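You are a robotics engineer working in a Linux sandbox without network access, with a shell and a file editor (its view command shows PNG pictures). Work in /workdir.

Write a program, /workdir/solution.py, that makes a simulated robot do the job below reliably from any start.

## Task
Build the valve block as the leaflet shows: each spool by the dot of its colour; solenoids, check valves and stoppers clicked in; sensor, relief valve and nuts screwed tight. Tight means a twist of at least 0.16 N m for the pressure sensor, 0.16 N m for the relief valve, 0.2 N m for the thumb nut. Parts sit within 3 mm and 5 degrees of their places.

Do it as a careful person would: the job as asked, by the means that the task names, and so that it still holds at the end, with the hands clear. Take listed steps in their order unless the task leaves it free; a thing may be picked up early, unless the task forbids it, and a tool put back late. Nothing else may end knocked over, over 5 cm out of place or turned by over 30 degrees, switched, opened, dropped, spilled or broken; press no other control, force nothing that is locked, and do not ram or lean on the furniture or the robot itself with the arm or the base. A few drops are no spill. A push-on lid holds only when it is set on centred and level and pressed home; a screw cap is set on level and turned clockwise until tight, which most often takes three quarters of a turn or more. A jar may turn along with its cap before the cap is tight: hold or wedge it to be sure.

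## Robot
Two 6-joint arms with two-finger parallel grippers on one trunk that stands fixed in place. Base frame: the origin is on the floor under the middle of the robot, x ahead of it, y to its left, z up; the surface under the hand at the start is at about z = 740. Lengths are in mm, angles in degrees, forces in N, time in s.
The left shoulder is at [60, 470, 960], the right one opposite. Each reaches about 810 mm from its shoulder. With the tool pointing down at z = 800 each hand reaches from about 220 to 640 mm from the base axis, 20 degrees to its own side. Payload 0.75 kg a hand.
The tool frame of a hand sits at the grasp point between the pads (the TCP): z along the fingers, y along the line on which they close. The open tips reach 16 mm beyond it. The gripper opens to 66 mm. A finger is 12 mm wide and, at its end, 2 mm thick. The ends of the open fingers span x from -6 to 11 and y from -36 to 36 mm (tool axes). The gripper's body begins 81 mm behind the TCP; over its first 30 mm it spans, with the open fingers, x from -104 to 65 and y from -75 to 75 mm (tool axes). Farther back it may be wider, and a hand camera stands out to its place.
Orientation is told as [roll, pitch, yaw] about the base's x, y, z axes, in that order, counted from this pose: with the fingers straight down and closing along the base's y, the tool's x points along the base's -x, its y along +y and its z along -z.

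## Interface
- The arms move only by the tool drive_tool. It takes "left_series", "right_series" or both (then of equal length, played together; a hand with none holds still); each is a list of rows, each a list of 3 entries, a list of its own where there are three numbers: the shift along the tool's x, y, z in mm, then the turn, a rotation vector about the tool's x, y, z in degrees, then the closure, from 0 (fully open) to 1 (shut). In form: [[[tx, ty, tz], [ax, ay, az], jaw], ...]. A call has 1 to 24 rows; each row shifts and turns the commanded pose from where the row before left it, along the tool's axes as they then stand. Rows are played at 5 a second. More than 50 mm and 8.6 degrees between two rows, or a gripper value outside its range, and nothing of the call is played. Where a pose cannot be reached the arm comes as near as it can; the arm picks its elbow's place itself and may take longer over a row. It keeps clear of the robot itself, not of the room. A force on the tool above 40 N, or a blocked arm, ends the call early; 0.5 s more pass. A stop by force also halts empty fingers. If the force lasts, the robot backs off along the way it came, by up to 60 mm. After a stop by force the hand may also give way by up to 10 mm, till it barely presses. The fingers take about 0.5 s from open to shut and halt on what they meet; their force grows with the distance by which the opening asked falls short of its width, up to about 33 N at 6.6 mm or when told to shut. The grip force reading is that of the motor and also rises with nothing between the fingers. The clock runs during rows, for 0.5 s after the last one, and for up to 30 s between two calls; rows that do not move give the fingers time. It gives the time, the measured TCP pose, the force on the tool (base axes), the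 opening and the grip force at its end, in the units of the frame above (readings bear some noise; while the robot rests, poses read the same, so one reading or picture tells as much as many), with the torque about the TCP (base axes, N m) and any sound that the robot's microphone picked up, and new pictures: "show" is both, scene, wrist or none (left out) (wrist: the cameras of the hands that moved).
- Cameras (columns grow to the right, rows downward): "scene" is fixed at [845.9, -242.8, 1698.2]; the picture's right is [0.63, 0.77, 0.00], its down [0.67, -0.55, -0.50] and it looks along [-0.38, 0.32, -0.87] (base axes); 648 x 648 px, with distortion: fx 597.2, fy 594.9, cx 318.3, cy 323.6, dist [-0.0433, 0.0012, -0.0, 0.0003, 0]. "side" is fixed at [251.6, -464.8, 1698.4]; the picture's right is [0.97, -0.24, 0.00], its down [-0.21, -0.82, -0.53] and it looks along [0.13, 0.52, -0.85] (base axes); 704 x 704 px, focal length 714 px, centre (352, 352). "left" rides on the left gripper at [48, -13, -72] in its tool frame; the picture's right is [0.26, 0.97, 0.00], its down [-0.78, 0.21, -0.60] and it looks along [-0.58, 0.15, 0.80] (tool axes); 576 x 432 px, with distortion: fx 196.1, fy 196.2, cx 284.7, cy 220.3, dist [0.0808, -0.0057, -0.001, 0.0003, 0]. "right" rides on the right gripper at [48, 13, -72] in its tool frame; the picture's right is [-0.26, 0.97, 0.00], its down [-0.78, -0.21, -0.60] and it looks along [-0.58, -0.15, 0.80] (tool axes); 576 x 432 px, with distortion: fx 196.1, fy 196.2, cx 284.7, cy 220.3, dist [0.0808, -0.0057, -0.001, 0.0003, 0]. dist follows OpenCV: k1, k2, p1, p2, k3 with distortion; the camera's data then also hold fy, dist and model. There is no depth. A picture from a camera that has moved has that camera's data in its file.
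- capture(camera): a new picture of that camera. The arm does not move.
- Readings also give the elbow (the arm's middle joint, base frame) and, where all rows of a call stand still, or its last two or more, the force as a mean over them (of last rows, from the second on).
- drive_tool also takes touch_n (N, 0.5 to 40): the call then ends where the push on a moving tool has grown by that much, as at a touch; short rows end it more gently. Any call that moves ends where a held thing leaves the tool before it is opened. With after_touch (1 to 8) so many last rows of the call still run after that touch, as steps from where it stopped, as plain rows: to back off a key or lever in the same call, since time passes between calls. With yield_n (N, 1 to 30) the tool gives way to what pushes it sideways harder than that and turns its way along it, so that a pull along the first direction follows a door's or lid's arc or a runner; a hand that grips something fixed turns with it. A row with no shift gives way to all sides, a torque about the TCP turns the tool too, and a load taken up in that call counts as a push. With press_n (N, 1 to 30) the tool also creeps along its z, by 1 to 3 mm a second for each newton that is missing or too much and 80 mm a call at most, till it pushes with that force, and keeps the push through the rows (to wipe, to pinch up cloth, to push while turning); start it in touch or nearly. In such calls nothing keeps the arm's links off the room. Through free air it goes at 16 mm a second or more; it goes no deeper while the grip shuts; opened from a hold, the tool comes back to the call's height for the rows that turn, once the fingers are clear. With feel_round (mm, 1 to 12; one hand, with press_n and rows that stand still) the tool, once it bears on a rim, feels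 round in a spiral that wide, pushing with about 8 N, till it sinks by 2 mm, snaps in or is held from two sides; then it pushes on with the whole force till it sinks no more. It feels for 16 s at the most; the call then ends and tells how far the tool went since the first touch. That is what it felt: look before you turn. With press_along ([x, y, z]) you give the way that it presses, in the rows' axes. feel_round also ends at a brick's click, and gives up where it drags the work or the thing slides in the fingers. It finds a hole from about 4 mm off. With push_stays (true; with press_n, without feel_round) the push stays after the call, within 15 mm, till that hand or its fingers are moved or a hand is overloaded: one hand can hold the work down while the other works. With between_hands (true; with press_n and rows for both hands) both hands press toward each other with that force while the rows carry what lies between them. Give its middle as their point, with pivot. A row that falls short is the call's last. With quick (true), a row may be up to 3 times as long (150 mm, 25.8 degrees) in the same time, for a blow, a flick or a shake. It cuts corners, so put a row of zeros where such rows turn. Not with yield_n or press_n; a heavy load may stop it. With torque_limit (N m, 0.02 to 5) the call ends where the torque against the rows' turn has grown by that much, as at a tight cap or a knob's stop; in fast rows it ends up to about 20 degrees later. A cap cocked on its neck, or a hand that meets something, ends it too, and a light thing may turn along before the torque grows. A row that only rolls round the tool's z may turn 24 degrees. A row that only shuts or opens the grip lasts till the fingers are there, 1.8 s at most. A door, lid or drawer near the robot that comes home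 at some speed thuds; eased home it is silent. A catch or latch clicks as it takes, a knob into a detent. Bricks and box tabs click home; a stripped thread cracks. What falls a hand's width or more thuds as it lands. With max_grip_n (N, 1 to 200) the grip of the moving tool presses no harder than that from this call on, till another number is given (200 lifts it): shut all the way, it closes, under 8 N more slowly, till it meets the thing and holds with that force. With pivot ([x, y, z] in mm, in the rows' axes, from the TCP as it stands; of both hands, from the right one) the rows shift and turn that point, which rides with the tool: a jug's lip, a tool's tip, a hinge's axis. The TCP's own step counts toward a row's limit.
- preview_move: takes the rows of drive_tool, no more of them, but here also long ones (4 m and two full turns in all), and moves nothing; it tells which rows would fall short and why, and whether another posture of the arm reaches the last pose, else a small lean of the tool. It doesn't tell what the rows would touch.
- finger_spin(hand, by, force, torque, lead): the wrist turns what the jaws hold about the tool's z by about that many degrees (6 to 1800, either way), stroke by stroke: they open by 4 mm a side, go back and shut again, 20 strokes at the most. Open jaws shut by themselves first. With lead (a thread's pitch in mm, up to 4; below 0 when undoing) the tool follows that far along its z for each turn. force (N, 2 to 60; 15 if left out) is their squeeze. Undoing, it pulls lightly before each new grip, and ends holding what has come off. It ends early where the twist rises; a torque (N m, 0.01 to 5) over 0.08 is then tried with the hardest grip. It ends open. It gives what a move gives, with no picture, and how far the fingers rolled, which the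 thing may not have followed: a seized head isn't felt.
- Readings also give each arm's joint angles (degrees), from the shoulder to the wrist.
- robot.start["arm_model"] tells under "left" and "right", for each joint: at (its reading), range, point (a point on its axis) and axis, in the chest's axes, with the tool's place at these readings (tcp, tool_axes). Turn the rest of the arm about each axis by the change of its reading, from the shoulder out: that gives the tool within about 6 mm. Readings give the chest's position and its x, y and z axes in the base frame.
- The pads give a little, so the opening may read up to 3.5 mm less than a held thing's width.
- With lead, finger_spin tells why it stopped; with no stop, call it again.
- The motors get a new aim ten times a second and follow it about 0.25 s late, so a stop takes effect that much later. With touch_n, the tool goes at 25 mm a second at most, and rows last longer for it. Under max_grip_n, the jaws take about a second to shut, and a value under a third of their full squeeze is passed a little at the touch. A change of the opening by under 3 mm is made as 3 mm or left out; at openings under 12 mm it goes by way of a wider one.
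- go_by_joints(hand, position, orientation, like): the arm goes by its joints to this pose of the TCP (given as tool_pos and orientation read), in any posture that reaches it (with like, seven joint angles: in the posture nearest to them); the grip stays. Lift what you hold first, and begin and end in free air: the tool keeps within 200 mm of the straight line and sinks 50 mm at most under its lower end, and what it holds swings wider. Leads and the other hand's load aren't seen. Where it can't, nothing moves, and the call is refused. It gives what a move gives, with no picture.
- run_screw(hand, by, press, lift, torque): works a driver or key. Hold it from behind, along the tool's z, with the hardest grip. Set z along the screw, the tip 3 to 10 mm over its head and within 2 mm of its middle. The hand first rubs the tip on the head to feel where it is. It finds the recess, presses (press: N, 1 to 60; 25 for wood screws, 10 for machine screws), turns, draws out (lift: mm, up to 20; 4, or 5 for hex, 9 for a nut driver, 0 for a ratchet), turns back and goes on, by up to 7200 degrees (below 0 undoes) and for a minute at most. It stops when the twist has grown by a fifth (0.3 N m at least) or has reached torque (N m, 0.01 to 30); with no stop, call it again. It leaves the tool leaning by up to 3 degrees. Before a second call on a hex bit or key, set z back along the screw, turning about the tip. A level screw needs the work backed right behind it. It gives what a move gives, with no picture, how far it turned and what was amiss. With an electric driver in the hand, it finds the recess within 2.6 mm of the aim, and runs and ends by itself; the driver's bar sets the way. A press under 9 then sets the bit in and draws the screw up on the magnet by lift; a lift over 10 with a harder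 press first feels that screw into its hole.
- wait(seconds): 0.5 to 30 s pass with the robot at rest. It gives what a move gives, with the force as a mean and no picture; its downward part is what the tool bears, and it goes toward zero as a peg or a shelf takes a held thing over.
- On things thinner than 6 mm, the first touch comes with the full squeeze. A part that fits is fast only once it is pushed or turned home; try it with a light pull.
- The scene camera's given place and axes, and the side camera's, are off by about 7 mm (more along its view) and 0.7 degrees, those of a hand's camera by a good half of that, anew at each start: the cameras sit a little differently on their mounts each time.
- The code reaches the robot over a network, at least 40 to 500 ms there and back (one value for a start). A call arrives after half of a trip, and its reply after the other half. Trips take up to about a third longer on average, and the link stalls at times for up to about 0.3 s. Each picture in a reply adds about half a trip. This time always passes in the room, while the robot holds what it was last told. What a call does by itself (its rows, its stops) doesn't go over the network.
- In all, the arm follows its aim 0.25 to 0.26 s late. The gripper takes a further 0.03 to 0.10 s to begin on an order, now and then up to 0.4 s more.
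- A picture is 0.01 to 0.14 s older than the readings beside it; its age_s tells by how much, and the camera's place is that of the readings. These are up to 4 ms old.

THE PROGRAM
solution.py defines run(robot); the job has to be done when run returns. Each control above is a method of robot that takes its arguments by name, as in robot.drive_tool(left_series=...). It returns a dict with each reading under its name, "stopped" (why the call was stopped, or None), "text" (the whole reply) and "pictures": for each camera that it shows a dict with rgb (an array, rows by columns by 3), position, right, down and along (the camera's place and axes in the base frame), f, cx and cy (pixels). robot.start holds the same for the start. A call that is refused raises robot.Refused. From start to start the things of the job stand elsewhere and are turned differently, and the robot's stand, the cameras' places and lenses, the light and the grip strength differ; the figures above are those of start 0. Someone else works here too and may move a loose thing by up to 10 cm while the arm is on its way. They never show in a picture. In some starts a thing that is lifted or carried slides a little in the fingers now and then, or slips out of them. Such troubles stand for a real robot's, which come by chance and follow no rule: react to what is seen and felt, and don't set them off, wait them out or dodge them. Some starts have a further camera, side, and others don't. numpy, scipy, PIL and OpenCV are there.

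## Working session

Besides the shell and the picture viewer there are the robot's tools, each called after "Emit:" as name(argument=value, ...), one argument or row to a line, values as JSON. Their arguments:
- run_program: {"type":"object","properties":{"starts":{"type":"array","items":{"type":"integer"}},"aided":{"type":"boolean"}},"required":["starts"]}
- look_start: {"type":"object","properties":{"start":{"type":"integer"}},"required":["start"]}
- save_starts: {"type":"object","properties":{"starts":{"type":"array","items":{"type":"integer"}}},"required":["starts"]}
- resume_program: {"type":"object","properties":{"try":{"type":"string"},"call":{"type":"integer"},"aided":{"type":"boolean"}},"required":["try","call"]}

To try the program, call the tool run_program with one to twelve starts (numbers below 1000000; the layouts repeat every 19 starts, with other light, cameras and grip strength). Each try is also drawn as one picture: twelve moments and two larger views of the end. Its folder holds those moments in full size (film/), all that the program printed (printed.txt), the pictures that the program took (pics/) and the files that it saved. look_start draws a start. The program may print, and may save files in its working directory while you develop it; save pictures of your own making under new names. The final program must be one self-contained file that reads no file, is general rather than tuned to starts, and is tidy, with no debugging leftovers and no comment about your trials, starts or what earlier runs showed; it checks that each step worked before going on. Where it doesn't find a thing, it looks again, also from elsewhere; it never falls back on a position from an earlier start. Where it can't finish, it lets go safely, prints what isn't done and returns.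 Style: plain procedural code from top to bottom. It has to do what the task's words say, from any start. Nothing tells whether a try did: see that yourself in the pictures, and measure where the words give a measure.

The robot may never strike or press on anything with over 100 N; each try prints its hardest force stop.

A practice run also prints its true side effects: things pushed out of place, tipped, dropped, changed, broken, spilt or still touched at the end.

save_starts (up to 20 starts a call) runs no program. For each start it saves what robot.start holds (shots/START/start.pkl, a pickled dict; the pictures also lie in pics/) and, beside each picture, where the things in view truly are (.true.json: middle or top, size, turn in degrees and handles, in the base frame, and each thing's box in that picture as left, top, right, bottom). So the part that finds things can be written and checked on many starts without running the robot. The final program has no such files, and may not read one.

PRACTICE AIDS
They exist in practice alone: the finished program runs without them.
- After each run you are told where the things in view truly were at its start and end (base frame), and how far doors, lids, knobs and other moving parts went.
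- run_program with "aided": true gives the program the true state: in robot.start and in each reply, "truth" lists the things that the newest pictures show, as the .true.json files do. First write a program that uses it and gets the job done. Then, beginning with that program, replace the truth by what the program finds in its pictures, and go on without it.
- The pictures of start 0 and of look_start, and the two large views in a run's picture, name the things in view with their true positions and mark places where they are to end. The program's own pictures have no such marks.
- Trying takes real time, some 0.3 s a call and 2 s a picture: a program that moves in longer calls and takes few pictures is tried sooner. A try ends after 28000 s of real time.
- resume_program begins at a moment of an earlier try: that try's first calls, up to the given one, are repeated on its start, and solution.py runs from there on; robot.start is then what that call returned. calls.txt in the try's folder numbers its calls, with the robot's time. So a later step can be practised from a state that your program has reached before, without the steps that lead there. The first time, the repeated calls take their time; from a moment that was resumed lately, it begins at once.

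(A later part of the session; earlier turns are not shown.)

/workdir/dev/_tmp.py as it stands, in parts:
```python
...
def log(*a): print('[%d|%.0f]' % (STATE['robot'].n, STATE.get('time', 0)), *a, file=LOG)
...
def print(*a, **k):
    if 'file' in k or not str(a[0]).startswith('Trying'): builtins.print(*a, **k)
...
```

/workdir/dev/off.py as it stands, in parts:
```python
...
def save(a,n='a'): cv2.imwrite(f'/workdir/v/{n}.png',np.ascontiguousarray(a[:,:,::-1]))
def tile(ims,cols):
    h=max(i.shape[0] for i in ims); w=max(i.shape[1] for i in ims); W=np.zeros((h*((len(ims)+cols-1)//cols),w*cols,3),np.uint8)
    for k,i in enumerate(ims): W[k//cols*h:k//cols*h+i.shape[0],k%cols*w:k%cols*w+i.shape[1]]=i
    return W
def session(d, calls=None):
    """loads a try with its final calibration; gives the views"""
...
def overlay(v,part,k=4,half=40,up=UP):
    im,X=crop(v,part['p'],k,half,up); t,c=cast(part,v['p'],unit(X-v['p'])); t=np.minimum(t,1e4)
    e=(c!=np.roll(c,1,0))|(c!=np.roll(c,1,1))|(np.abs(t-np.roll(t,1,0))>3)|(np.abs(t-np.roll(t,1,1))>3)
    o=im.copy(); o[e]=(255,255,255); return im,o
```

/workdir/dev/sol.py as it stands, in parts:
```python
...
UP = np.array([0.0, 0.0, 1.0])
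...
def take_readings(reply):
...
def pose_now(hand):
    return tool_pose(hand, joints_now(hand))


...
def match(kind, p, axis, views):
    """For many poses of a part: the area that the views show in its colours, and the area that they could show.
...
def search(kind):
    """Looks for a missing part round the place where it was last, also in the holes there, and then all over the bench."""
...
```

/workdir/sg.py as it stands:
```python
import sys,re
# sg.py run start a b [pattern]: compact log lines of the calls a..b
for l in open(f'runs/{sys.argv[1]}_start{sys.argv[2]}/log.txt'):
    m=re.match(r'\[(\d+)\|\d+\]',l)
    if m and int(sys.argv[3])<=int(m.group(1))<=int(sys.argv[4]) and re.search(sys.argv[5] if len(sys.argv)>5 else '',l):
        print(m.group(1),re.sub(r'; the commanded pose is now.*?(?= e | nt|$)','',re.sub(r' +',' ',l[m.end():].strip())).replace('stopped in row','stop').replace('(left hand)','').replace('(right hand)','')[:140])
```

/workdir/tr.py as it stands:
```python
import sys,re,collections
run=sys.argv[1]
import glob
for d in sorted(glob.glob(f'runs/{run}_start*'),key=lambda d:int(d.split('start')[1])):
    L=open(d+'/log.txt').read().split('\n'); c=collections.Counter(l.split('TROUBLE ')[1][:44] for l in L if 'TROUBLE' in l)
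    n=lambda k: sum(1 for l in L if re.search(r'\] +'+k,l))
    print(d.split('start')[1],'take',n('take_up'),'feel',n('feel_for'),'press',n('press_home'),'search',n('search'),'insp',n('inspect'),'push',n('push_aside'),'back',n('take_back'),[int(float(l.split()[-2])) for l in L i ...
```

Emit:
run_program(
  starts=[50,51,52,53,54,55,56,58,60,64,67,74],
  aided=true,
)

```text
start 50: the program ran to its end; ended at 1530 s after 634 calls; force stops 0; side effects: none; picture: runs/027_start50/film.png
truly, at the start (base frame, mm): red spool middle [289.0, 297.0, 764.0], turned 126.0 degrees; blue spool middle [391.0, 477.0, 764.0], turned -18.0 degrees; red spool middle [459.0, 253.0, 764.0], turned -22.0 degrees; blue spool middle [364.0, 397.0, 764.0], turned 58.0 degrees; oil strainer middle [395.0, -103.0, 763.0], turned 3.0 degrees; retaining strap middle [320.0, 100.0, 758.0], turned -90.0 degrees; shift solenoid middle [381.0, 326.0, 754.0], turned -176.0 degrees; shift solenoid middle [287.0, 437.0, 754.0], turned 73.0 degrees; shift solenoid middle [621.0, 363.0, 754.0], turned -129.0 degrees; shift solenoid middle [545.0, 103.0, 754.0], turned -106.0 degrees; check valve middle [374.0, -56.0, 748.0], turned -71.0 degrees; port stopper middle [264.0, -59.0, 751.0], turned 146.0 degrees; thumb nut middle [416.0, -158.0, 753.0], turned -120.0 degrees; check valve middle [318.0, -125.0, 748.0], turned -151.0 degrees; port stopper middle [361.0, -277.0, 751.0], turned -162.0 degrees; thumb nut middle [559.0, -291.0, 754.0], turned 106.0 degrees
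truly, at the end (base frame, mm): red spool middle [467.0, 78.0, 784.0], turned 119.0 degrees; blue spool middle [467.0, 122.0, 784.0], turned -53.0 degrees; blue spool middle [467.0, 34.0, 784.0], turned -9.0 degrees; oil strainer middle [417.0, 190.0, 784.0], turned 139.0 degrees; retaining strap middle [467.0, 100.0, 840.0], turned -90.0 degrees; shift solenoid middle [467.0, 166.0, 820.0], turned 100.0 degrees; shift solenoid middle [467.0, 122.0, 820.0], turned -128.0 degrees; shift solenoid middle [467.0, 78.0, 820.0], turned -143.0 degrees; shift solenoid middle [467.0, 34.0, 820.0], turned 33.0 degrees; check valve middle [417.0, 46.0, 793.0], turned 166.0 degrees; port stopper middle [417.0, 118.0, 798.0], turned -139.0 degrees; thumb nut middle [467.0, 4.0, 857.0], turned -89.0 degrees; check valve middle [417.0, 154.0, 793.0], turned -139.0 degrees; port stopper middle [417.0, 82.0, 798.0], turned 86.0 degrees; thumb nut middle [467.0, 196.0, 857.0], turned -175.0 degrees; pressure sensor middle [417.0, 190.0, 815.0], turned -114.0 degrees
The valve block is built.

start 51: the program ran to its end; ended at 1721 s after 641 calls; force stops 0; side effects: none; picture: runs/027_start51/film.png
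truly, at the start (base frame, mm): red spool middle [275.0, 31.0, 764.0], turned -162.0 degrees; blue spool middle [426.0, 191.0, 764.0], turned -174.0 degrees; red spool middle [271.0, -99.0, 764.0], turned -114.0 degrees; blue spool middle [274.0, 91.0, 764.0], turned -143.0 degrees; oil strainer middle [566.0, -171.0, 763.0], turned 45.0 degrees; retaining strap middle [320.0, -200.0, 758.0], turned -90.0 degrees; shift solenoid middle [373.0, 259.0, 754.0], turned -98.0 degrees; shift solenoid middle [638.0, 138.0, 754.0], turned 136.0 degrees; shift solenoid middle [280.0, -30.0, 754.0], turned 140.0 degrees; shift solenoid middle [337.0, 48.0, 754.0], turned -40.0 degrees; check valve middle [286.0, -348.0, 748.0], turned -92.0 degrees; port stopper middle [275.0, -443.0, 751.0], turned -170.0 degrees; thumb nut middle [580.0, -388.0, 753.0], turned 4.0 degrees; check valve middle [268.0, -507.0, 748.0], turned -23.0 degrees; port stopper middle [354.0, -452.0, 751.0], turned 126.0 degrees; thumb nut middle [607.0, -321.0, 753.0], turned -130.0 degrees
truly, at the end (base frame, mm): red spool middle [467.0, -134.0, 784.0], turned -142.0 degrees; blue spool middle [467.0, -266.0, 784.0], turned -17.0 degrees; blue spool middle [467.0, -178.0, 784.0], turned -172.0 degrees; oil strainer middle [417.0, -110.0, 784.0], turned 45.0 degrees; retaining strap middle [467.0, -200.0, 840.0], turned -90.0 degrees; shift solenoid middle [467.0, -134.0, 820.0], turned 99.0 degrees; shift solenoid middle [467.0, -178.0, 820.0], turned 16.0 degrees; shift solenoid middle [467.0, -222.0, 820.0], turned 132.0 degrees; shift solenoid middle [467.0, -266.0, 820.0], turned 96.0 degrees; check valve middle [417.0, -146.0, 793.0], turned -102.0 degrees; port stopper middle [417.0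, -182.0, 798.0], turned -33.0 degrees; thumb nut middle [467.0, -296.0, 857.0], turned 1.0 degrees; check valve middle [417.0, -254.0, 793.0], turned 110.0 degrees; port stopper middle [417.0, -218.0, 798.0], turned -91.0 degrees; thumb nut middle [467.0, -104.0, 857.0], turned -45.0 degrees; pressure sensor middle [417.0, -110.0, 815.0], turned 157.0 degrees
The valve block is built.

start 52: the program ran to its end; ended at 1606 s after 679 calls; force stops 0; side effects: none; picture: runs/027_start52/film.png
truly, at the start (base frame, mm): red spool middle [460.0, 346.0, 768.0], turned -90.0 degrees; blue spool middle [471.0, 515.0, 764.0], turned -11.0 degrees; red spool middle [375.0, 292.0, 764.0], turned 34.0 degrees; blue spool middle [383.0, 365.0, 764.0], turned -171.0 degrees; oil strainer middle [578.0, -207.0, 763.0], turned 162.0 degrees; retaining strap middle [320.0, 100.0, 758.0], turned -90.0 degrees; shift solenoid middle [360.0, 441.0, 754.0], turned 126.0 degrees; shift solenoid middle [312.0, 356.0, 754.0], turned 33.0 degrees; shift solenoid middle [530.0, 174.0, 757.0], turned 23.0 degrees; shift solenoid middle [303.0, 271.0, 754.0], turned -32.0 degrees; check valve middle [416.0, -134.0, 748.0], turned -42.0 degrees; port stopper middle [360.0, -124.0, 751.0], turned -81.0 degrees; thumb nut middle [418.0, -303.0, 753.0], turned 3.0 degrees; check valve middle [458.0, -178.0, 759.0], turned -90.0 degrees; port stopper middle [520.0, -337.0, 751.0], turned -137.0 degrees; thumb nut middle [306.0, -172.0, 753.0], turned 174.0 degrees
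truly, at the end (base frame, mm): red spool middle [467.0, 166.0, 784.0], turned -132.0 degrees; blue spool middle [467.0, 122.0, 784.0], turned -54.0 degrees; red spool middle [467.0, 78.0, 784.0], turned 10.0 degrees; blue spool middle [467.0, 34.0, 784.0], turned 122.0 degrees; oil strainer middle [417.0, 190.0, 784.0], turned 134.0 degrees; retaining strap middle [467.0, 100.0, 840.0], turned -90.0 degrees; shift solenoid middle [467.0, 122.0, 820.0], turned 83.0 degrees; shift solenoid middle [467.0, 78.0, 820.0], turned 59.0 degrees; shift solenoid middle [467.0, 34.0, 820.0], turned 102.0 degrees; shift solenoid middle [467.0, 166.0, 820.0], turned 94.0 degrees; check valve middle [417.0, 46.0, 793.0], turned 162.0 degrees; port stopper middle [417.0, 82.0, 798.0], turned -119.0 degrees; thumb nut middle [467.0, 196.0, 857.0], turned 45.0 degrees; check valve middle [417.0, 154.0, 794.0], turned -174.0 degrees; port stopper middle [417.0, 118.0, 798.0], turned 31.0 degrees; thumb nut middle [467.0, 4.0, 857.0], turned 47.0 degrees
The valve block is built.

start 53: the program ran to its end; ended at 1467 s after 576 calls; force stops 0; side effects: none; picture: runs/027_start53/film.png
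truly, at the start (base frame, mm): red spool middle [273.0, 271.0, 764.0], turned -98.0 degrees; blue spool middle [389.0, 370.0, 764.0], turned -138.0 degrees; red spool middle [366.0, 119.0, 764.0], turned 28.0 degrees; blue spool middle [423.0, 292.0, 764.0], turned 131.0 degrees; oil strainer middle [366.0, -181.0, 763.0], turned -94.0 degrees; retaining strap middle [320.0, 0.0, 758.0], turned -90.0 degrees; shift solenoid middle [635.0, 182.0, 754.0], turned 26.0 degrees; shift solenoid middle [537.0, 423.0, 754.0], turned 53.0 degrees; shift solenoid middle [290.0, 161.0, 754.0], turned -136.0 degrees; shift solenoid middle [621.0, 371.0, 754.0], turned -37.0 degrees; check valve middle [608.0, -36.0, 748.0], turned -128.0 degrees; port stopper middle [260.0, -235.0, 751.0], turned 145.0 degrees; thumb nut middle [603.0, -97.0, 753.0], turned 94.0 degrees; check valve middle [458.0, -278.0, 759.0], turned -90.0 degrees; port stopper middle [455.0, -150.0, 752.0], turned 147.0 degrees; thumb nut middle [331.0, -223.0, 753.0], turned -27.0 degrees
truly, at the end (base frame, mm): red spool middle [467.0, -22.0, 784.0], turned 50.0 degrees; blue spool middle [467.0, -66.0, 784.0], turned -10.0 degrees; red spool middle [467.0, 66.0, 784.0], turned -16.0 degrees; blue spool middle [467.0, 22.0, 784.0], turned 104.0 degrees; retaining strap middle [467.0, 0.0, 840.0], turned -90.0 degrees; shift solenoid middle [467.0, -22.0, 820.0], turned 102.0 degrees; shift solenoid middle [467.0, 66.0, 820.0], turned 88.0 degrees; shift solenoid middle [467.0, 22.0, 820.0], turned -171.0 degrees; shift solenoid middle [467.0, -66.0, 820.0], turned 101.0 degrees; check valve middle [417.0, 54.0, 794.0], turned 176.0 degrees; port stopper middle [417.0, -18.0, 798.0], turned -108.0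 degrees; thumb nut middle [467.0, 96.0, 857.0], turned 77.0 degrees; check valve middle [417.0, -54.0, 793.0], turned 16.0 degrees; port stopper middle [417.0, 18.0, 798.0], turned 95.0 degrees; thumb nut middle [467.0, -96.0, 857.0], turned -47.0 degrees; pressure sensor middle [417.0, 90.0, 815.0], turned -106.0 degrees
The valve block is built.

start 54: the program ran to its end; ended at 1562 s after 669 calls; force stops 0; side effects: none; picture: runs/027_start54/film.png
truly, at the start (base frame, mm): red spool middle [460.0, 146.0, 768.0], turned -90.0 degrees; blue spool middle [580.0, 283.0, 764.0], turned -119.0 degrees; red spool middle [456.0, 53.0, 764.0], turned -7.0 degrees; blue spool middle [366.0, 205.0, 764.0], turned 15.0 degrees; oil strainer middle [551.0, -167.0, 763.0], turned 162.0 degrees; retaining strap middle [320.0, -100.0, 758.0], turned -90.0 degrees; shift solenoid middle [612.0, 149.0, 754.0], turned -107.0 degrees; shift solenoid middle [348.0, 145.0, 754.0], turned 97.0 degrees; shift solenoid middle [588.0, 43.0, 754.0], turned -62.0 degrees; shift solenoid middle [572.0, -47.0, 754.0], turned 49.0 degrees; check valve middle [293.0, -253.0, 748.0], turned 121.0 degrees; port stopper middle [326.0, -393.0, 751.0], turned 109.0 degrees; thumb nut middle [487.0, -225.0, 765.0], turned 72.0 degrees; check valve middle [380.0, -294.0, 748.0], turned 71.0 degrees; port stopper middle [425.0, -548.0, 751.0], turned 178.0 degrees; thumb nut middle [568.0, -255.0, 753.0], turned 170.0 degrees
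truly, at the end (base frame, mm): red spool middle [467.0, -122.0, 784.0], turned 159.0 degrees; blue spool middle [467.0, -78.0, 784.0], turned -173.0 degrees; red spool middle [467.0, -34.0, 784.0], turned 9.0 degrees; blue spool middle [467.0, -166.0, 784.0], turned 51.0 degrees; oil strainer middle [417.0, -10.0, 784.0], turned -176.0 degrees; retaining strap middle [467.0, -99.0, 840.0], turned -90.0 degrees; shift solenoid middle [467.0, -34.0, 820.0], turned 45.0 degrees; shift solenoid middle [467.0, -78.0, 820.0], turned 156.0 degrees; shift solenoid middle [467.0, -166.0, 820.0], turned -87.0 degrees; shift solenoid middle [467.0, -122.0, 820.0], turned -10.0 degrees; check valve middle [417.0, -154.0, 793.0], turned 119.0 degrees; port stopper middle [417.0, -82.0, 798.0], turned -122.0 degrees; thumb nut middle [467.0, -4.0, 857.0], turned 7.0 degrees; check valve middle [417.0, -46.0, 793.0], turned -159.0 degrees; port stopper middle [417.0, -118.0, 798.0], turned -159.0 degrees; thumb nut middle [467.0, -196.0, 857.0], turned 167.0 degrees
The valve block is built.

start 55: the program ran to its end; ended at 1485 s after 648 calls; force stops 0; side effects: none; picture: runs/027_start55/film.png
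truly, at the start (base frame, mm): red spool middle [351.0, 111.0, 764.0], turned -116.0 degrees; blue spool middle [554.0, 317.0, 764.0], turned 138.0 degrees; red spool middle [392.0, 96.0, 764.0], turned 19.0 degrees; blue spool middle [269.0, 163.0, 764.0], turned 166.0 degrees; oil strainer middle [347.0, -399.0, 763.0], turned 4.0 degrees; retaining strap middle [320.0, -100.0, 758.0], turned -90.0 degrees; shift solenoid middle [273.0, 68.0, 754.0], turned -86.0 degrees; shift solenoid middle [668.0, 110.0, 754.0], turned -4.0 degrees; shift solenoid middle [300.0, 328.0, 754.0], turned 7.0 degrees; shift solenoid middle [624.0, 195.0, 754.0], turned -33.0 degrees; check valve middle [454.0, -250.0, 748.0], turned -131.0 degrees; port stopper middle [614.0, -352.0, 751.0], turned 102.0 degrees; thumb nut middle [503.0, -346.0, 769.0], turned 64.0 degrees; check valve middle [567.0, -371.0, 748.0], turned 41.0 degrees; port stopper middle [303.0, -277.0, 751.0], turned 69.0 degrees; thumb nut middle [508.0, -535.0, 753.0], turned 82.0 degrees
truly, at the end (base frame, mm): red spool middle [467.0, -122.0, 784.0], turned -137.0 degrees; blue spool middle [467.0, -166.0, 784.0], turned 15.0 degrees; red spool middle [467.0, -34.0, 784.0], turned 7.0 degrees; blue spool middle [467.0, -78.0, 784.0], turned 137.0 degrees; oil strainer middle [417.0, -10.0, 784.0], turned 25.0 degrees; retaining strap middle [467.0, -100.0, 840.0], turned -90.0 degrees; shift solenoid middle [467.0, -166.0, 820.0], turned -82.0 degrees; shift solenoid middle [467.0, -122.0, 820.0], turned -101.0 degrees; shift solenoid middle [467.0, -78.0, 820.0], turned 142.0 degrees; shift solenoid middle [467.0, -34.0, 820.0], turned 101.0 degrees; check valve middle [417.0, -154.0, 793.0],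 turned 130.0 degrees; port stopper middle [417.0, -82.0, 798.0], turned 134.0 degrees; thumb nut middle [467.0, -4.0, 857.0], turned 80.0 degrees; check valve middle [417.0, -46.0, 793.0], turned -96.0 degrees; port stopper middle [417.0, -118.0, 798.0], turned 32.0 degrees; thumb nut middle [467.0, -196.0, 857.0], turned 107.0 degrees
The valve block is built.

start 56: the program ran to its end; ended at 1533 s after 649 calls; force stops 0; side effects: none; picture: runs/027_start56/film.png
truly, at the start (base frame, mm): red spool middle [424.0, 386.0, 764.0], turned -100.0 degrees; blue spool middle [353.0, 355.0, 764.0], turned 9.0 degrees; red spool middle [368.0, 274.0, 764.0], turned -62.0 degrees; blue spool middle [460.0, 404.0, 768.0], turned -90.0 degrees; oil strainer middle [472.0, -364.0, 763.0], turned 60.0 degrees; retaining strap middle [320.0, 100.0, 758.0], turned -90.0 degrees; shift solenoid middle [386.0, 548.0, 754.0], turned -52.0 degrees; shift solenoid middle [625.0, 357.0, 754.0], turned -79.0 degrees; shift solenoid middle [572.0, 145.0, 754.0], turned -14.0 degrees; shift solenoid middle [583.0, -1.0, 754.0], turned -64.0 degrees; check valve middle [350.0, -43.0, 748.0], turned 71.0 degrees; port stopper middle [263.0, -215.0, 751.0], turned -160.0 degrees; thumb nut middle [372.0, -175.0, 753.0], turned 147.0 degrees; check valve middle [458.0, -178.0, 759.0], turned -90.0 degrees; port stopper middle [431.0, -333.0, 750.0], turned 48.0 degrees; thumb nut middle [604.0, -197.0, 753.0], turned -176.0 degrees
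truly, at the end (base frame, mm): red spool middle [467.0, 166.0, 784.0], turned -173.0 degrees; blue spool middle [467.0, 122.0, 784.0], turned -7.0 degrees; red spool middle [467.0, 78.0, 784.0], turned -77.0 degrees; blue spool middle [467.0, 34.0, 784.0], turned -16.0 degrees; oil strainer middle [417.0, 190.0, 784.0], turned -17.0 degrees; retaining strap middle [467.0, 100.0, 840.0], turned -90.0 degrees; shift solenoid middle [467.0, 78.0, 820.0], turned 61.0 degrees; shift solenoid middle [467.0, 122.0, 820.0], turned 70.0 degrees; shift solenoid middle [467.0, 34.0, 820.0], turned 79.0 degrees; shift solenoid middle [467.0, 166.0, 820.0], turned -125.0 degrees; check valve middle [417.0, 46.0, 793.0], turned 175.0 degrees; port stopper middle [417.0, 82.0, 798.0], turned 72.0 degrees; thumb nut middle [467.0, 4.0, 857.0], turned 150.0 degrees; check valve middle [417.0, 154.0, 793.0], turned 30.0 degrees; port stopper middle [417.0, 118.0, 798.0], turned 26.0 degrees; thumb nut middle [467.0, 196.0, 857.0], turned -141.0 degrees
The valve block is built.

start 58: the program ran to its end; ended at 1655 s after 695 calls; force stops 0; side effects: none; picture: runs/027_start58/film.png
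truly, at the start (base frame, mm): red spool middle [349.0, 332.0, 764.0], turned 165.0 degrees; blue spool middle [370.0, 419.0, 764.0], turned 121.0 degrees; red spool middle [368.0, 186.0, 764.0], turned -119.0 degrees; blue spool middle [353.0, 379.0, 764.0], turned 154.0 degrees; oil strainer middle [675.0, -264.0, 763.0], turned 76.0 degrees; retaining strap middle [370.0, 50.0, 758.0], turned -90.0 degrees; shift solenoid middle [476.0, 512.0, 754.0], turned -144.0 degrees; shift solenoid middle [600.0, 33.0, 754.0], turned -49.0 degrees; shift solenoid middle [628.0, 163.0, 754.0], turned 68.0 degrees; shift solenoid middle [690.0, 484.0, 754.0], turned 23.0 degrees; check valve middle [413.0, -194.0, 748.0], turned 9.0 degrees; port stopper middle [654.0, -91.0, 751.0], turned 47.0 degrees; thumb nut middle [412.0, -35.0, 753.0], turned 58.0 degrees; check valve middle [354.0, -219.0, 748.0], turned 99.0 degrees; port stopper middle [686.0, -328.0, 751.0], turned 32.0 degrees; thumb nut middle [556.0, -380.0, 753.0], turned 92.0 degrees
truly, at the end (base frame, mm): red spool middle [517.0, 28.0, 784.0], turned -13.0 degrees; blue spool middle [517.0, 72.0, 784.0], turned -136.0 degrees; red spool middle [517.0, 116.0, 784.0], turned -165.0 degrees; blue spool middle [517.0, -16.0, 784.0], turned -103.0 degrees; oil strainer middle [467.0, 140.0, 784.0], turned 86.0 degrees; retaining strap middle [517.0, 50.0, 840.0], turned -90.0 degrees; shift solenoid middle [517.0, 28.0, 820.0], turned 136.0 degrees; shift solenoid middle [517.0, -16.0, 820.0], turned 133.0 degrees; shift solenoid middle [517.0, 116.0, 820.0], turned 120.0 degrees; shift solenoid middle [517.0, 72.0, 820.0], turned -9.0 degrees; check valve middle [467.0, -4.0, 793.0], turned 170.0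 degrees; port stopper middle [467.0, 68.0, 798.0], turned 66.0 degrees; thumb nut middle [517.0, 146.0, 857.0], turned 123.0 degrees; check valve middle [467.0, 104.0, 793.0], turned -131.0 degrees; port stopper middle [467.0, 32.0, 798.0], turned 68.0 degrees; thumb nut middle [517.0, -46.0, 857.0], turned 101.0 degrees
The valve block is built.

start 60: the program ran to its end; ended at 1709 s after 659 calls; force stops 0; side effects: none; picture: runs/027_start60/film.png
truly, at the start (base frame, mm): red spool middle [356.0, 313.0, 764.0], turned -62.0 degrees; blue spool middle [485.0, 544.0, 764.0], turned -15.0 degrees; red spool middle [304.0, 273.0, 764.0], turned 112.0 degrees; blue spool middle [428.0, 545.0, 764.0], turned -6.0 degrees; oil strainer middle [612.0, 284.0, 763.0], turned 47.0 degrees; retaining strap middle [370.0, 150.0, 758.0], turned -90.0 degrees; shift solenoid middle [441.0, 631.0, 754.0], turned 91.0 degrees; shift solenoid middle [633.0, 129.0, 754.0], turned -51.0 degrees; shift solenoid middle [427.0, 315.0, 757.0], turned 104.0 degrees; shift solenoid middle [450.0, 456.0, 754.0], turned 140.0 degrees; check valve middle [462.0, -15.0, 748.0], turned 104.0 degrees; port stopper middle [578.0, 32.0, 751.0], turned -22.0 degrees; thumb nut middle [444.0, -57.0, 753.0], turned -19.0 degrees; check valve middle [375.0, -122.0, 748.0], turned -54.0 degrees; port stopper middle [634.0, 26.0, 751.0], turned -88.0 degrees; thumb nut middle [555.0, -210.0, 769.0], turned -164.0 degrees
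truly, at the end (base frame, mm): red spool middle [517.0, 216.0, 784.0], turned -85.0 degrees; blue spool middle [517.0, 84.0, 784.0], turned -65.0 degrees; red spool middle [517.0, 128.0, 784.0], turned 110.0 degrees; blue spool middle [517.0, 172.0, 784.0], turned -49.0 degrees; oil strainer middle [467.0, 240.0, 784.0], turned 31.0 degrees; retaining strap middle [517.0, 150.0, 840.0], turned -90.0 degrees; shift solenoid middle [517.0, 216.0, 820.0], turned -114.0 degrees; shift solenoid middle [517.0, 84.0, 820.0], turned -54.0 degrees; shift solenoid middle [517.0, 128.0, 820.0], turned -149.0 degrees; shift solenoid middle [517.0, 172.0, 820.0], turned 60.0 degrees; check valve middle [467.0, 96.0, 793.0], turned 100.0 degrees; port stopper middle [467.0, 132.0, 798.0], turned -35.0 degrees; thumb nut middle [517.0, 54.0, 857.0], turned -18.0 degrees; check valve middle [467.0, 204.0, 793.0], turned -130.0 degrees; port stopper middle [467.0, 168.0, 798.0], turned -158.0 degrees; thumb nut middle [517.0, 246.0, 857.0], turned -120.0 degrees
The valve block is built.

start 64: the program ran to its end; ended at 2005 s after 801 calls; force stops 1, the hardest at 40 N; side effects: none; picture: runs/027_start64/film.png
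truly, at the start (base frame, mm): red spool middle [394.0, 100.0, 764.0], turned -50.0 degrees; blue spool middle [368.0, 393.0, 764.0], turned 112.0 degrees; red spool middle [336.0, 183.0, 764.0], turned 121.0 degrees; blue spool middle [437.0, 148.0, 764.0], turned -3.0 degrees; oil strainer middle [398.0, -191.0, 763.0], turned 37.0 degrees; retaining strap middle [370.0, -50.0, 758.0], turned -90.0 degrees; shift solenoid middle [334.0, 103.0, 754.0], turned 151.0 degrees; shift solenoid middle [611.0, -12.0, 754.0], turned -48.0 degrees; shift solenoid middle [619.0, -160.0, 754.0], turned -137.0 degrees; shift solenoid middle [625.0, 370.0, 754.0], turned 86.0 degrees; check valve middle [306.0, -176.0, 748.0], turned 150.0 degrees; port stopper middle [671.0, -258.0, 751.0], turned -118.0 degrees; thumb nut middle [467.0, -337.0, 753.0], turned -24.0 degrees; check valve middle [378.0, -304.0, 748.0], turned -79.0 degrees; port stopper middle [546.0, -200.0, 755.0], turned 142.0 degrees; thumb nut middle [592.0, -438.0, 769.0], turned 104.0 degrees
truly, at the end (base frame, mm): red spool middle [517.0, -72.0, 784.0], turned -69.0 degrees; blue spool middle [517.0, -28.0, 784.0], turned -89.0 degrees; red spool middle [517.0, 16.0, 784.0], turned 98.0 degrees; blue spool middle [517.0, -116.0, 784.0], turned -91.0 degrees; oil strainer middle [467.0, 40.0, 784.0], turned 78.0 degrees; retaining strap middle [517.0, -50.0, 840.0], turned -90.0 degrees; shift solenoid middle [517.0, -28.0, 820.0], turned 102.0 degrees; shift solenoid middle [517.0, -116.0, 820.0], turned -60.0 degrees; shift solenoid middle [517.0, 16.0, 820.0], turned -87.0 degrees; shift solenoid middle [517.0, -72.0, 820.0], turned 138.0 degrees; check valve middle [467.0, 4.0, 794.0],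 turned -39.0 degrees; port stopper middle [467.0, -32.0, 798.0], turned -98.0 degrees; thumb nut middle [517.0, 46.0, 857.0], turned -173.0 degrees; check valve middle [467.0, -104.0, 793.0], turned 145.0 degrees; port stopper middle [467.0, -68.0, 798.0], turned 140.0 degrees; thumb nut middle [517.0, -146.0, 857.0], turned -147.0 degrees
The valve block is built.

start 67: the program ran to its end; ended at 2061 s after 906 calls; force stops 7, the hardest at 51 N; side effects: none; picture: runs/027_start67/film.png
truly, at the start (base frame, mm): red spool middle [341.0, 62.0, 764.0], turned -148.0 degrees; blue spool middle [373.0, 256.0, 764.0], turned -48.0 degrees; red spool middle [267.0, -10.0, 764.0], turned -67.0 degrees; blue spool middle [521.0, 231.0, 764.0], turned 88.0 degrees; oil strainer middle [348.0, -210.0, 759.0], turned 89.0 degrees; retaining strap middle [320.0, -200.0, 758.0], turned -90.0 degrees; shift solenoid middle [708.0, 148.0, 754.0], turned -29.0 degrees; shift solenoid middle [598.0, -131.0, 754.0], turned 100.0 degrees; shift solenoid middle [559.0, -239.0, 754.0], turned 18.0 degrees; shift solenoid middle [611.0, 136.0, 754.0], turned 161.0 degrees; check valve middle [402.0, -356.0, 748.0], turned -40.0 degrees; port stopper middle [382.0, -532.0, 751.0], turned -44.0 degrees; thumb nut middle [574.0, -322.0, 753.0], turned 31.0 degrees; check valve middle [458.0, -478.0, 759.0], turned -90.0 degrees; port stopper middle [343.0, -408.0, 751.0], turned 29.0 degrees; thumb nut middle [313.0, -358.0, 753.0], turned 30.0 degrees
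truly, at the end (base frame, mm): red spool middle [467.0, -134.0, 784.0], turned -156.0 degrees; blue spool middle [467.0, -266.0, 784.0], turned -77.0 degrees; red spool middle [467.0, -222.0, 784.0], turned -105.0 degrees; blue spool middle [467.0, -178.0, 784.0], turned 36.0 degrees; oil strainer middle [417.0, -110.0, 784.0], turned 93.0 degrees; retaining strap middle [467.0, -200.0, 840.0], turned -90.0 degrees; shift solenoid middle [467.0, -266.0, 820.0], turned -85.0 degrees; shift solenoid middle [467.0, -222.0, 820.0], turned -72.0 degrees; shift solenoid middle [467.0, -178.0, 820.0], turned -56.0 degrees; shift solenoid middle [467.0, -134.0, 820.0], turned 96.0 degrees; check valve middle [417.0, -146.0, 793.0], turned -101.0 degrees; port stopper middle [417.0, -182.0, 798.0], turned -37.0 degrees; thumb nut middle [467.0, -104.0, 857.0], turned 41.0 degrees; check valve middle [417.0, -254.0, 793.0], turned 38.0 degrees; port stopper middle [417.0, -218.0, 798.0], turned 21.0 degrees; thumb nut middle [467.0, -296.0, 857.0], turned 11.0 degrees
The valve block is built.

start 74: the program ran to its end; ended at 1819 s after 663 calls; force stops 1, the hardest at 41 N; side effects: vb relief on the floor; picture: runs/027_start74/film.png
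truly, at the start (base frame, mm): red spool middle [351.0, 111.0, 764.0], turned -116.0 degrees; blue spool middle [554.0, 317.0, 764.0], turned 138.0 degrees; red spool middle [392.0, 96.0, 764.0], turned 19.0 degrees; blue spool middle [269.0, 163.0, 764.0], turned 166.0 degrees; oil strainer middle [347.0, -399.0, 763.0], turned 4.0 degrees; retaining strap middle [320.0, -100.0, 758.0], turned -90.0 degrees; shift solenoid middle [273.0, 68.0, 754.0], turned -86.0 degrees; shift solenoid middle [668.0, 110.0, 754.0], turned -4.0 degrees; shift solenoid middle [300.0, 328.0, 754.0], turned 7.0 degrees; shift solenoid middle [624.0, 195.0, 754.0], turned -33.0 degrees; check valve middle [454.0, -250.0, 748.0], turned -131.0 degrees; port stopper middle [614.0, -352.0, 751.0], turned 102.0 degrees; thumb nut middle [503.0, -346.0, 769.0], turned 64.0 degrees; check valve middle [567.0, -371.0, 748.0], turned 41.0 degrees; port stopper middle [303.0, -277.0, 751.0], turned 69.0 degrees; thumb nut middle [508.0, -535.0, 753.0], turned 82.0 degrees
truly, at the end (base frame, mm): red spool middle [467.0, -122.0, 784.0], turned -133.0 degrees; blue spool middle [467.0, -166.0, 784.0], turned 175.0 degrees; red spool middle [467.0, -34.0, 784.0], turned 5.0 degrees; blue spool middle [467.0, -78.0, 784.0], turned 136.0 degrees; oil strainer middle [417.0, -10.0, 784.0], turned 19.0 degrees; retaining strap middle [467.0, -100.0, 840.0], turned -90.0 degrees; shift solenoid middle [467.0, -166.0, 820.0], turned -83.0 degrees; shift solenoid middle [467.0, -122.0, 820.0], turned -79.0 degrees; shift solenoid middle [467.0, -78.0, 820.0], turned 120.0 degrees; shift solenoid middle [467.0, -34.0, 820.0], turned 101.0 degrees; check valve middle [275.0, -338.0, 748.0],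 turned -60.0 degrees; port stopper middle [614.0, -352.0, 751.0], turned 102.0 degrees; thumb nut middle [467.0, -196.0, 857.0], turned 66.0 degrees; check valve middle [567.0, -371.0, 748.0], turned 41.0 degrees; port stopper middle [303.0, -277.0, 751.0], turned 69.0 degrees; thumb nut middle [467.0, -4.0, 857.0], turned 120.0 degrees
Not done: relief valve, check valve, check valve, stopper, stopper
```

```bash
cd /workdir; python3 tr.py 027 | cut -c1-280; n=$(grep "TROUBLE" runs/027_start74/log.txt | grep -v "no hand" | tail -1 | sed 's/^\[\([0-9]*\)|.*/\1/'); grep "TROUBLE" runs/027_start74/log.txt | sed 's/  */ /g' | cut -c1-140 | head; python3 sg.py 027 74 $((n-14)) $((n+1)) | cut -c1-135
```

```text
50 take 23 feel 0 press 1 search 2 insp 0 push 0 back 0 [2190, 2190, 1095, 1087] {'the blue spool slipped in the fingers': 1, 'the solenoid slipped in the fingers': 1}
51 take 24 feel 0 press 0 search 1 insp 1 push 0 back 1 [2182, 2190, 1095, 0, 1087] {'the relief valve is not in its seat': 1}
52 take 23 feel 0 press 2 search 2 insp 1 push 0 back 1 [2325, 2190, 1102, 1080] {'the relief valve is not in its seat': 1, 'the arm was stopped on its way: stopped in r': 1}
53 take 22 feel 0 press 1 search 0 insp 0 push 0 back 0 [2190, 2190, 1080, 1095] {}
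54 take 24 feel 0 press 2 search 4 insp 0 push 0 back 0 [2205, 2460, 1110, 1095] {'the arm was stopped on its way: stopped in r': 3}
55 take 24 feel 0 press 1 search 1 insp 1 push 0 back 0 [2182, 2602, 1095, 1110] {}
56 take 21 feel 0 press 2 search 0 insp 0 push 0 back 0 [2190, 2197, 1110, 1072] {}
58 take 22 feel 0 press 3 search 1 insp 0 push 0 back 0 [2212, 2190, 1110, 1087] {'the arm was stopped on its way: stopped in r': 1}
60 take 24 feel 1 press 2 search 0 insp 1 push 0 back 0 [2340, 2205, 1095, 1095] {'the solenoid did not go in': 1}
64 take 29 feel 1 press 3 search 2 insp 5 push 3 back 1 [2460, 2235, 1080, 1102] {'the red spool slipped in the fingers': 1, 'the solenoid slipped in the fingers': 1, 'the check valve is not in its seat': 1, 'the fingers missed the check valve': 3}
67 take 31 feel 0 press 4 search 0 insp 2 push 0 back 2 [2197, 2205, 1087, 1095] {'the check valve is not in its seat': 2, 'the check valve did not go in': 1}
74 take 19 feel 0 press 0 search 23 insp 1 push 0 back 1 [2190, 2205, 1087] {'the relief valve is not in its seat': 1}
[521|1372] TROUBLE the relief valve is not in its seat
507 . r 4 -28.8,-88.1,55.8 m -0.1,-0.3,5.6 F -2,0,7 T0.04 w25.5 nt
508 . r 3 -28.9,-87.5,55.8 m -0.2,0.3,5.6 F -3,-1,14 T-0.03 w25.5 nt
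509 . r 7 -29.7,-88.1,60.6 m -0.2,0.5,-0.6 F 1,0,0 T-0.01 w25.5 nt
510 . r 4 -29.8,-88.5,56.2 m -0.3,0.0,5.9 F -0,0,7 T-0.03 w25.5 nt
511 . r 3 -29.9,-88.1,55.8 m -0.4,0.5,5.6 F -5,-2,14 T0.05 w25.5 nt
512 . r 7 -28.3,-85.6,61.3 m 0.2,0.6,0.1 F -0,0,0 T0.06 w25.5 nt
513 . r 4 -29.0,-85.2,50.5 m -0.5,1.0,0.3 F 0,1,-0 T-0.04 w25.5 nt
513 = find_hole 417.7,-186.1,853.6
514 . r 3 -29.1,-84.4,41.6 m -0.8,1.7,1.2 F -1,-1,2 T0.00 w25.5 nt
514 = lead_in True
515 . r 1 -29.1,-84.4,41.6 m -0.0,0.0,-0.1 F -1,-2,-1 T0.06 w25.5 nt
516 . r 2 -29.0,-84.3,41.7 m 0.1,0.0,0.1 F 0,-1,-0 T0.01 w34.6 thud nt
517 . r 7 -28.2,-85.3,85.4 m 0.9,-1.0,-1.2 F 0,1,-1 T-0.01 w34.6 thud PIC nt
517 SEATED <relief valve 419,-190,811 t0 y0 sh-1.00 sn1.10>
518 . r 12 -69.9,-96.3,80.1 m 0.8,-0.1,0.4 F 1,2,-2 T-0.08 w66.1 PIC nt
518 SEATED <relief valve 419,-190,811 t0 y0 sh-1.00 sn1.08>
519 . r 10 -55.1,-56.0,79.8 m -0.6,-0.1,0.1 F -2,-3,0 T0.04 w66.1 PIC nt
519 SEATED <relief valve 419,-190,811 t0 y0 sh-1.00 sn1.06>
519 take_back <relief valve 419,-190,811 t0 y0>
519 inspect <relief valve 419,-190,811 t0 y0 sh0.60>
520 . r 3 -55.0,-55.5,79.3 m -0.5,0.4,-0.4 F -1,-0,-0 T0.01 w66.1 PIC
521 . r 10 -70.9,-96.2,80.5 m -0.2,0.0,0.7 F 1,3,-2 T-0.07 w66.1 PIC
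521 review [2] <relief valve 419,-190,811 t0 y0 sh0.60>
521 measure <relief valve 409,-181,815 t0 y0 sh-0.99 sn0.81> 2 nt
521 TROUBLE the relief valve is not in its seat
521 search relief valve
522 . r 14 -29.9,-18.3,108.6 m -0.6,0.3,0.9 F -3,-3,-0 T-0.04 w66.1 PIC
```

```bash
cd /workdir && python3 sg.py 027 74 488 507 | cut -c1-135; cat > t75.py <<'E'
import sys,re; sys.path.insert(0,'dev')
from off import *
ims=[]
for d in [d for a in sys.argv[1:] for d in sorted(glob.glob('runs/'+a))]:
    T=open(d+'/log.txt').read().split('\n'); ns=[]; cur=None
    for l in T:
        m=re.match(r'\[(\d+)\|',l)
        if not m: continue
        n=int(m.group(1))
        if re.search(r'\] +put_in',l): cur=n+1
        if cur and 'PIC' in l and n>=cur and n<=cur+2 and not isinstance(cur,tuple): pic_n=n; cur=None
        if 'TROUBLE' in l and ('not in its seat' in l or 'did not go in' in l): ns.append((pic_n,l.split('TROUBLE the ')[1][:30]))
    if not ns: continue
    V,L=session(d,[n for n,_ in ns])
    for n,txt in ns:
        for v in [v for v in V if v['n']==n][:1]:
            h=v['note'].get('held'); take_readings(L[n]['rep']); P,A=pose_now(v['camera'])
            im=overlay(v,{'kind':h['kind'],'p':P+A@h['p'],'axis':A@h['axis']},2.6,42,-v['axes'][:,1] if 'axes' in v else UP)[1].copy()
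            cv2.putText(im,'%s %d %s'%(d[5:].replace('_start','/'),n,txt[-9:]),(2,12),0,.45,(255,255,0)); ims.append(im)
print(len(ims)); save(tile(ims,6))
E
python3 t75.py '02[567]_*'
```

```text
488 . r 6 151.1,-189.4,4.6 m 0.1,-1.1,-1.7 F 1,-0,-3 T-0.01 w25.5 nt
488 put_down right <relief valve 375,-477,754 t90 y0> 0.0,1.0,-0.0
489 . r 8 -47.8,-379.1,5.0 m 0.4,-2.1,-0.7 F 2,0,-2 T0.03 w25.5 PIC nt
490 . r 4 -48.5,-378.5,-32.4 m -0.3,-1.5,-0.2 F -1,-0,1 T0.02 w25.5 nt
491 . r 4 -48.7,-378.3,-39.7 m -0.5,-1.3,2.5 F -3,0,9 T-0.03 w25.5 nt
492 . r 1 -48.6,-378.3,-39.7 m 0.2,0.0,0.1 F -1,0,4 T-0.03 w25.5 nt
493 . r 2 -48.6,-378.3,-39.7 m 0.2,0.0,0.1 F -0,1,-1 T0.02 w34.6 nt
494 . r 6 -48.7,-378.4,4.8 m -0.2,-0.1,-0.5 F -1,-0,-1 T0.03 w34.6
494 best_move [<relief valve 375,-477,754 t90 y0 sh0.60>] [<relief valve 419,-190,806 t0 y0>]
494 = best_move <right relief valve 375,-477,754 b-53 cost 0/5 -> seat 419,-190,806>
494 look_before <right relief valve 375,-477,754 b-53 cost 0/5 -> seat 419,-190,806>
495 . r 0 -48.6,-378.4,5.0 m -0.1,-0.1,-0.3 F -1,0,-0 T-0.01 w34.6
496 . r 17 -76.3,-449.3,-13.1 m 0.8,0.3,-0.1 F -2,1,1 T0.01 w65.5 PIC
497 . r 16 -43.5,-377.2,3.2 m 0.1,-0.2,-0.6 F -3,-0,1 T-0.07 w65.5 PIC
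497 review [2] <relief valve 375,-477,754 t90 y0 sh0.60>
497 measure <relief valve 372,-478,753 t90 y-1 sh0.63 sn0.99> 2 nt
497 = look_before True
497 take_up <right relief valve 372,-478,753 b-53 cost 0/5 -> seat 419,-190,806>
498 . r 6 -47.8,-377.8,-24.4 m -0.5,0.2,0.0 F -3,-1,1 T0.06 w45.5
499 . r 5 -47.4,-377.9,-41.6 m -0.2,0.1,-0.2 F -2,0,2 T-0.06 w45.5
500 . r 3 -47.0,-377.9,-41.6 m 0.2,0.1,-0.1 F -3,-1,2 T-0.02 w25.5
501 . r 6 -46.3,-377.8,1.6 m 0.7,0.3,-1.8 F 2,0,-2 T0.02 w25.5 nt
501 put_in right <relief valve 419,-190,806 t0 y0> 0.9,0.4,0.0
502 . r 17 -29.9,-86.6,81.2 m -1.2,1.3,-1.0 F -2,-2,-1 T0.04 w25.5 PIC nt
502 lead_in right relief valve 417.6,-187.7,853.6
502 find_hole right relief valve 417.6,-187.7,853.6
503 . r 6 -28.0,-87.6,61.2 m 0.7,0.2,-0.0 F 0,0,-0 T0.00 w25.5 nt
504 . r 4 -28.5,-88.1,55.9 m 0.2,-0.3,5.7 F -3,-1,8 T0.01 w25.5 nt
505 . r 3 -28.9,-87.6,55.8 m -0.3,0.2,5.6 F -3,-1,12 T-0.01 w25.5 nt
506 . r 7 -28.6,-87.6,60.5 m 0.0,0.2,-0.7 F 0,1,0 T0.01 w25.5 nt
507 . r 4 -28.8,-88.1,55.8 m -0.1,-0.3,5.6 F -2,0,7 T0.04 w25.5 nt
19
```

View /workdir/v/a.png

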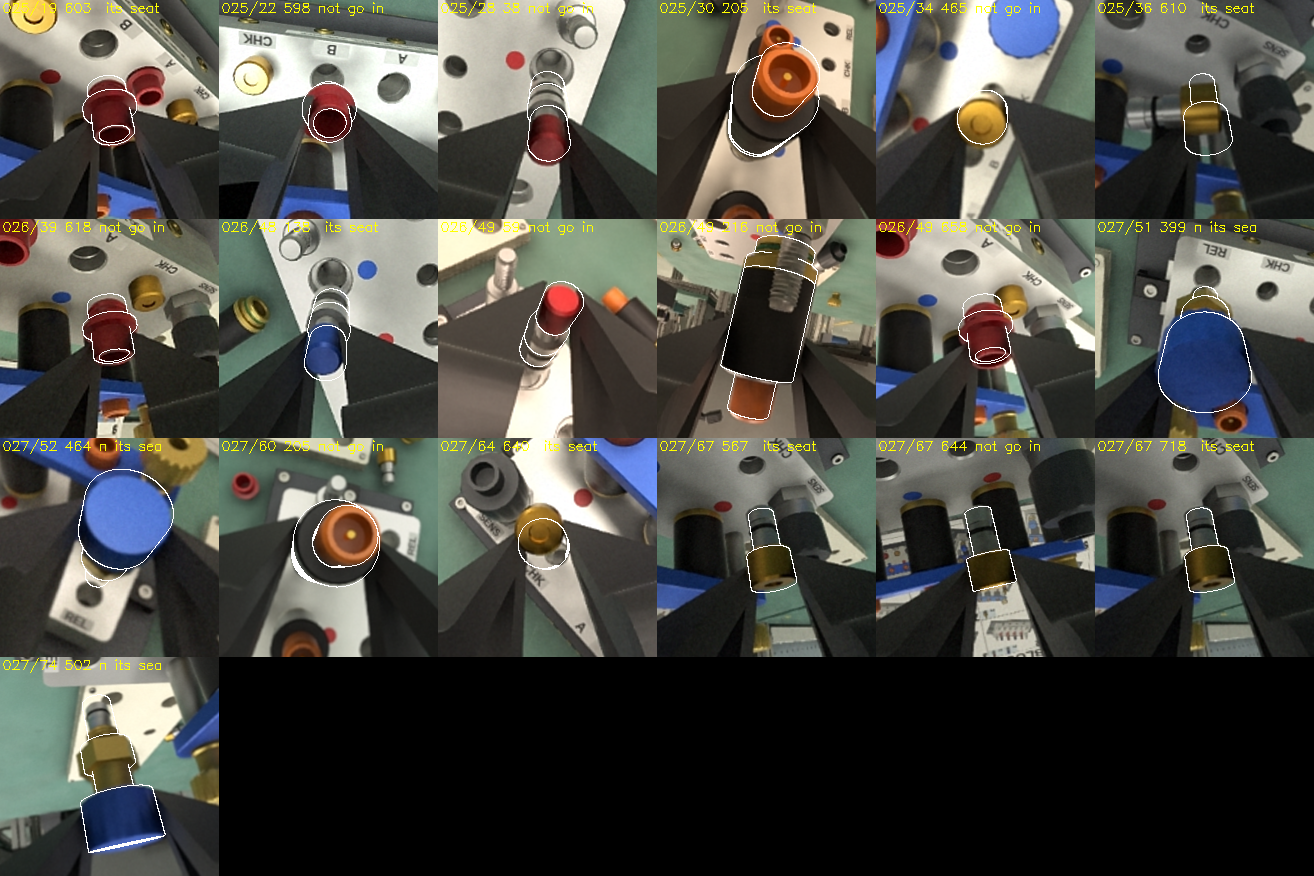

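```bash
cd /workdir && cat > t76.py <<'E'
import sys,re,glob,collections
import numpy as np
R=collections.defaultdict(list)
for d in sorted(glob.glob('runs/02[3567]_start*')):
    L=open(d+'/log.txt').read().split('\n'); i=0
    while i<len(L):
        m=re.search(r'put_in (\w+) <(\D+) ',L[i])
        if m:
            b=[re.search(r' b(-?\d+)',l).group(1) for l in L[max(i-14,0):i] if 'take_up' in l][-1:]
            j=i+1
            while j<len(L) and not re.search(r'\] +(best_move|= do_step|screw_tight|TROUBLE|set_aside)',L[j]): j+=1
            S=L[i:j+1]; k=[n for n,l in enumerate(S) if 'find_hole' in l]
            if len(k)==2:
                rows=[l for l in S[k[0]:k[1]] if re.search(r'\. [lr]',l)]
                z=[float(re.search(r'\. [lr] \d+ \S+?,\S+?,(\S+)',l).group(1)) for l in rows]
                tries=1+sum(1 for a,c in zip(z,z[1:]) if c>a+2.5)
                e=[re.search(r' e (\S+) t(\d+)',l) for l in rows[:3]]; e=[x for x in e if x]
                R[m.group(2)].append((tries,'TROUBLE' in S[-1],int(b[0]) if b else 0,np.array(e[-1].group(1).split(','),float) if e else np.full(3,np.nan),d[5:],L[i][:10]))
            i=j
        i+=1
for k,v in R.items():
    t=np.array([x[0] for x in v]); f=np.array([x[1] for x in v]); e=np.array([x[3] for x in v]); h=np.hypot(e[:,0],e[:,1])
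    print('%-13s n %3d first %3d (fail %d) 2-3: %2d (fail %d) more: %2d (fail %d)  e50 %.1f e90 %.1f; e in misses %.1f'%(k,len(v),(t==1).sum(),f[t==1].sum(),((t>1)&(t<4)).sum(),f[(t>1)&(t<4)].sum(),(t>3).sum(),f[t>3].sum(),np.nanmedian(h),np.nanpercentile(h,90),np.nanmedian(h[t>1]) if (t>1).any() else 0),[x[2] for x in v if x[0]>1][:14])
E
python3 t76.py 2>/dev/null
```

```text
red spool     n  97 first  79 (fail 1) 2-3: 15 (fail 0) more:  3 (fail 0)  e50 0.6 e90 1.5; e in misses 1.0 [0, 53, -53, 0, -7, -30, 53, 0, 0, 0, -60, 0, 7, 23]
blue spool    n  97 first  79 (fail 0) 2-3: 15 (fail 0) more:  3 (fail 1)  e50 0.8 e90 1.7; e in misses 0.9 [-15, 53, -53, 53, 0, -7, 30, 0, 0, 0, 0, -7, 30, 7]
solenoid      n 191 first 136 (fail 2) 2-3: 49 (fail 1) more:  6 (fail 0)  e50 1.0 e90 2.1; e in misses 1.1 [-53, -45, -7, 60, -45, -45, -53, -45, -45, -53, 0, -60, 60, -53]
strap         n  44 first  39 (fail 0) 2-3:  5 (fail 0) more:  0 (fail 0)  e50 0.6 e90 1.4; e in misses 0.6 [90, 90, 68, 90, -112]
nut           n  88 first  62 (fail 0) 2-3: 24 (fail 0) more:  2 (fail 0)  e50 0.8 e90 1.6; e in misses 1.1 [-60, -7, -15, 0, -15, -60, 30, 53, -15, 0, 30, -15, -45, 0]
strainer      n  44 first  32 (fail 0) 2-3: 12 (fail 0) more:  0 (fail 0)  e50 0.8 e90 1.7; e in misses 1.0 [-53, -23, 45, -45, 45, -53, -7, -45, -53, -23, -45, -7]
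sensor        n  44 first  33 (fail 0) 2-3:  9 (fail 0) more:  2 (fail 0)  e50 0.4 e90 1.6; e in misses nan [60, 60, -53, -45, 60, 53, -60, 60, 0, -53, 60]
relief valve  n  45 first  35 (fail 0) 2-3:  7 (fail 1) more:  3 (fail 1)  e50 1.2 e90 3.8; e in misses 4.5 [-30, -7, -45, 45, -7, -7, 60, -60, -30, -53]
check valve   n  89 first  65 (fail 2) 2-3: 20 (fail 1) more:  4 (fail 2)  e50 1.0 e90 2.4; e in misses 1.3 [-53, -53, -45, -45, 60, -38, -45, -53, -45, 60, -38, -38, 60, 23]
stopper       n  88 first  64 (fail 2) 2-3: 14 (fail 1) more: 10 (fail 1)  e50 0.7 e90 1.8; e in misses 0.7 [0, -30, 60, -30, -30, -23, -23, -30, -23, -23, -23, 0, 0, 0]
```

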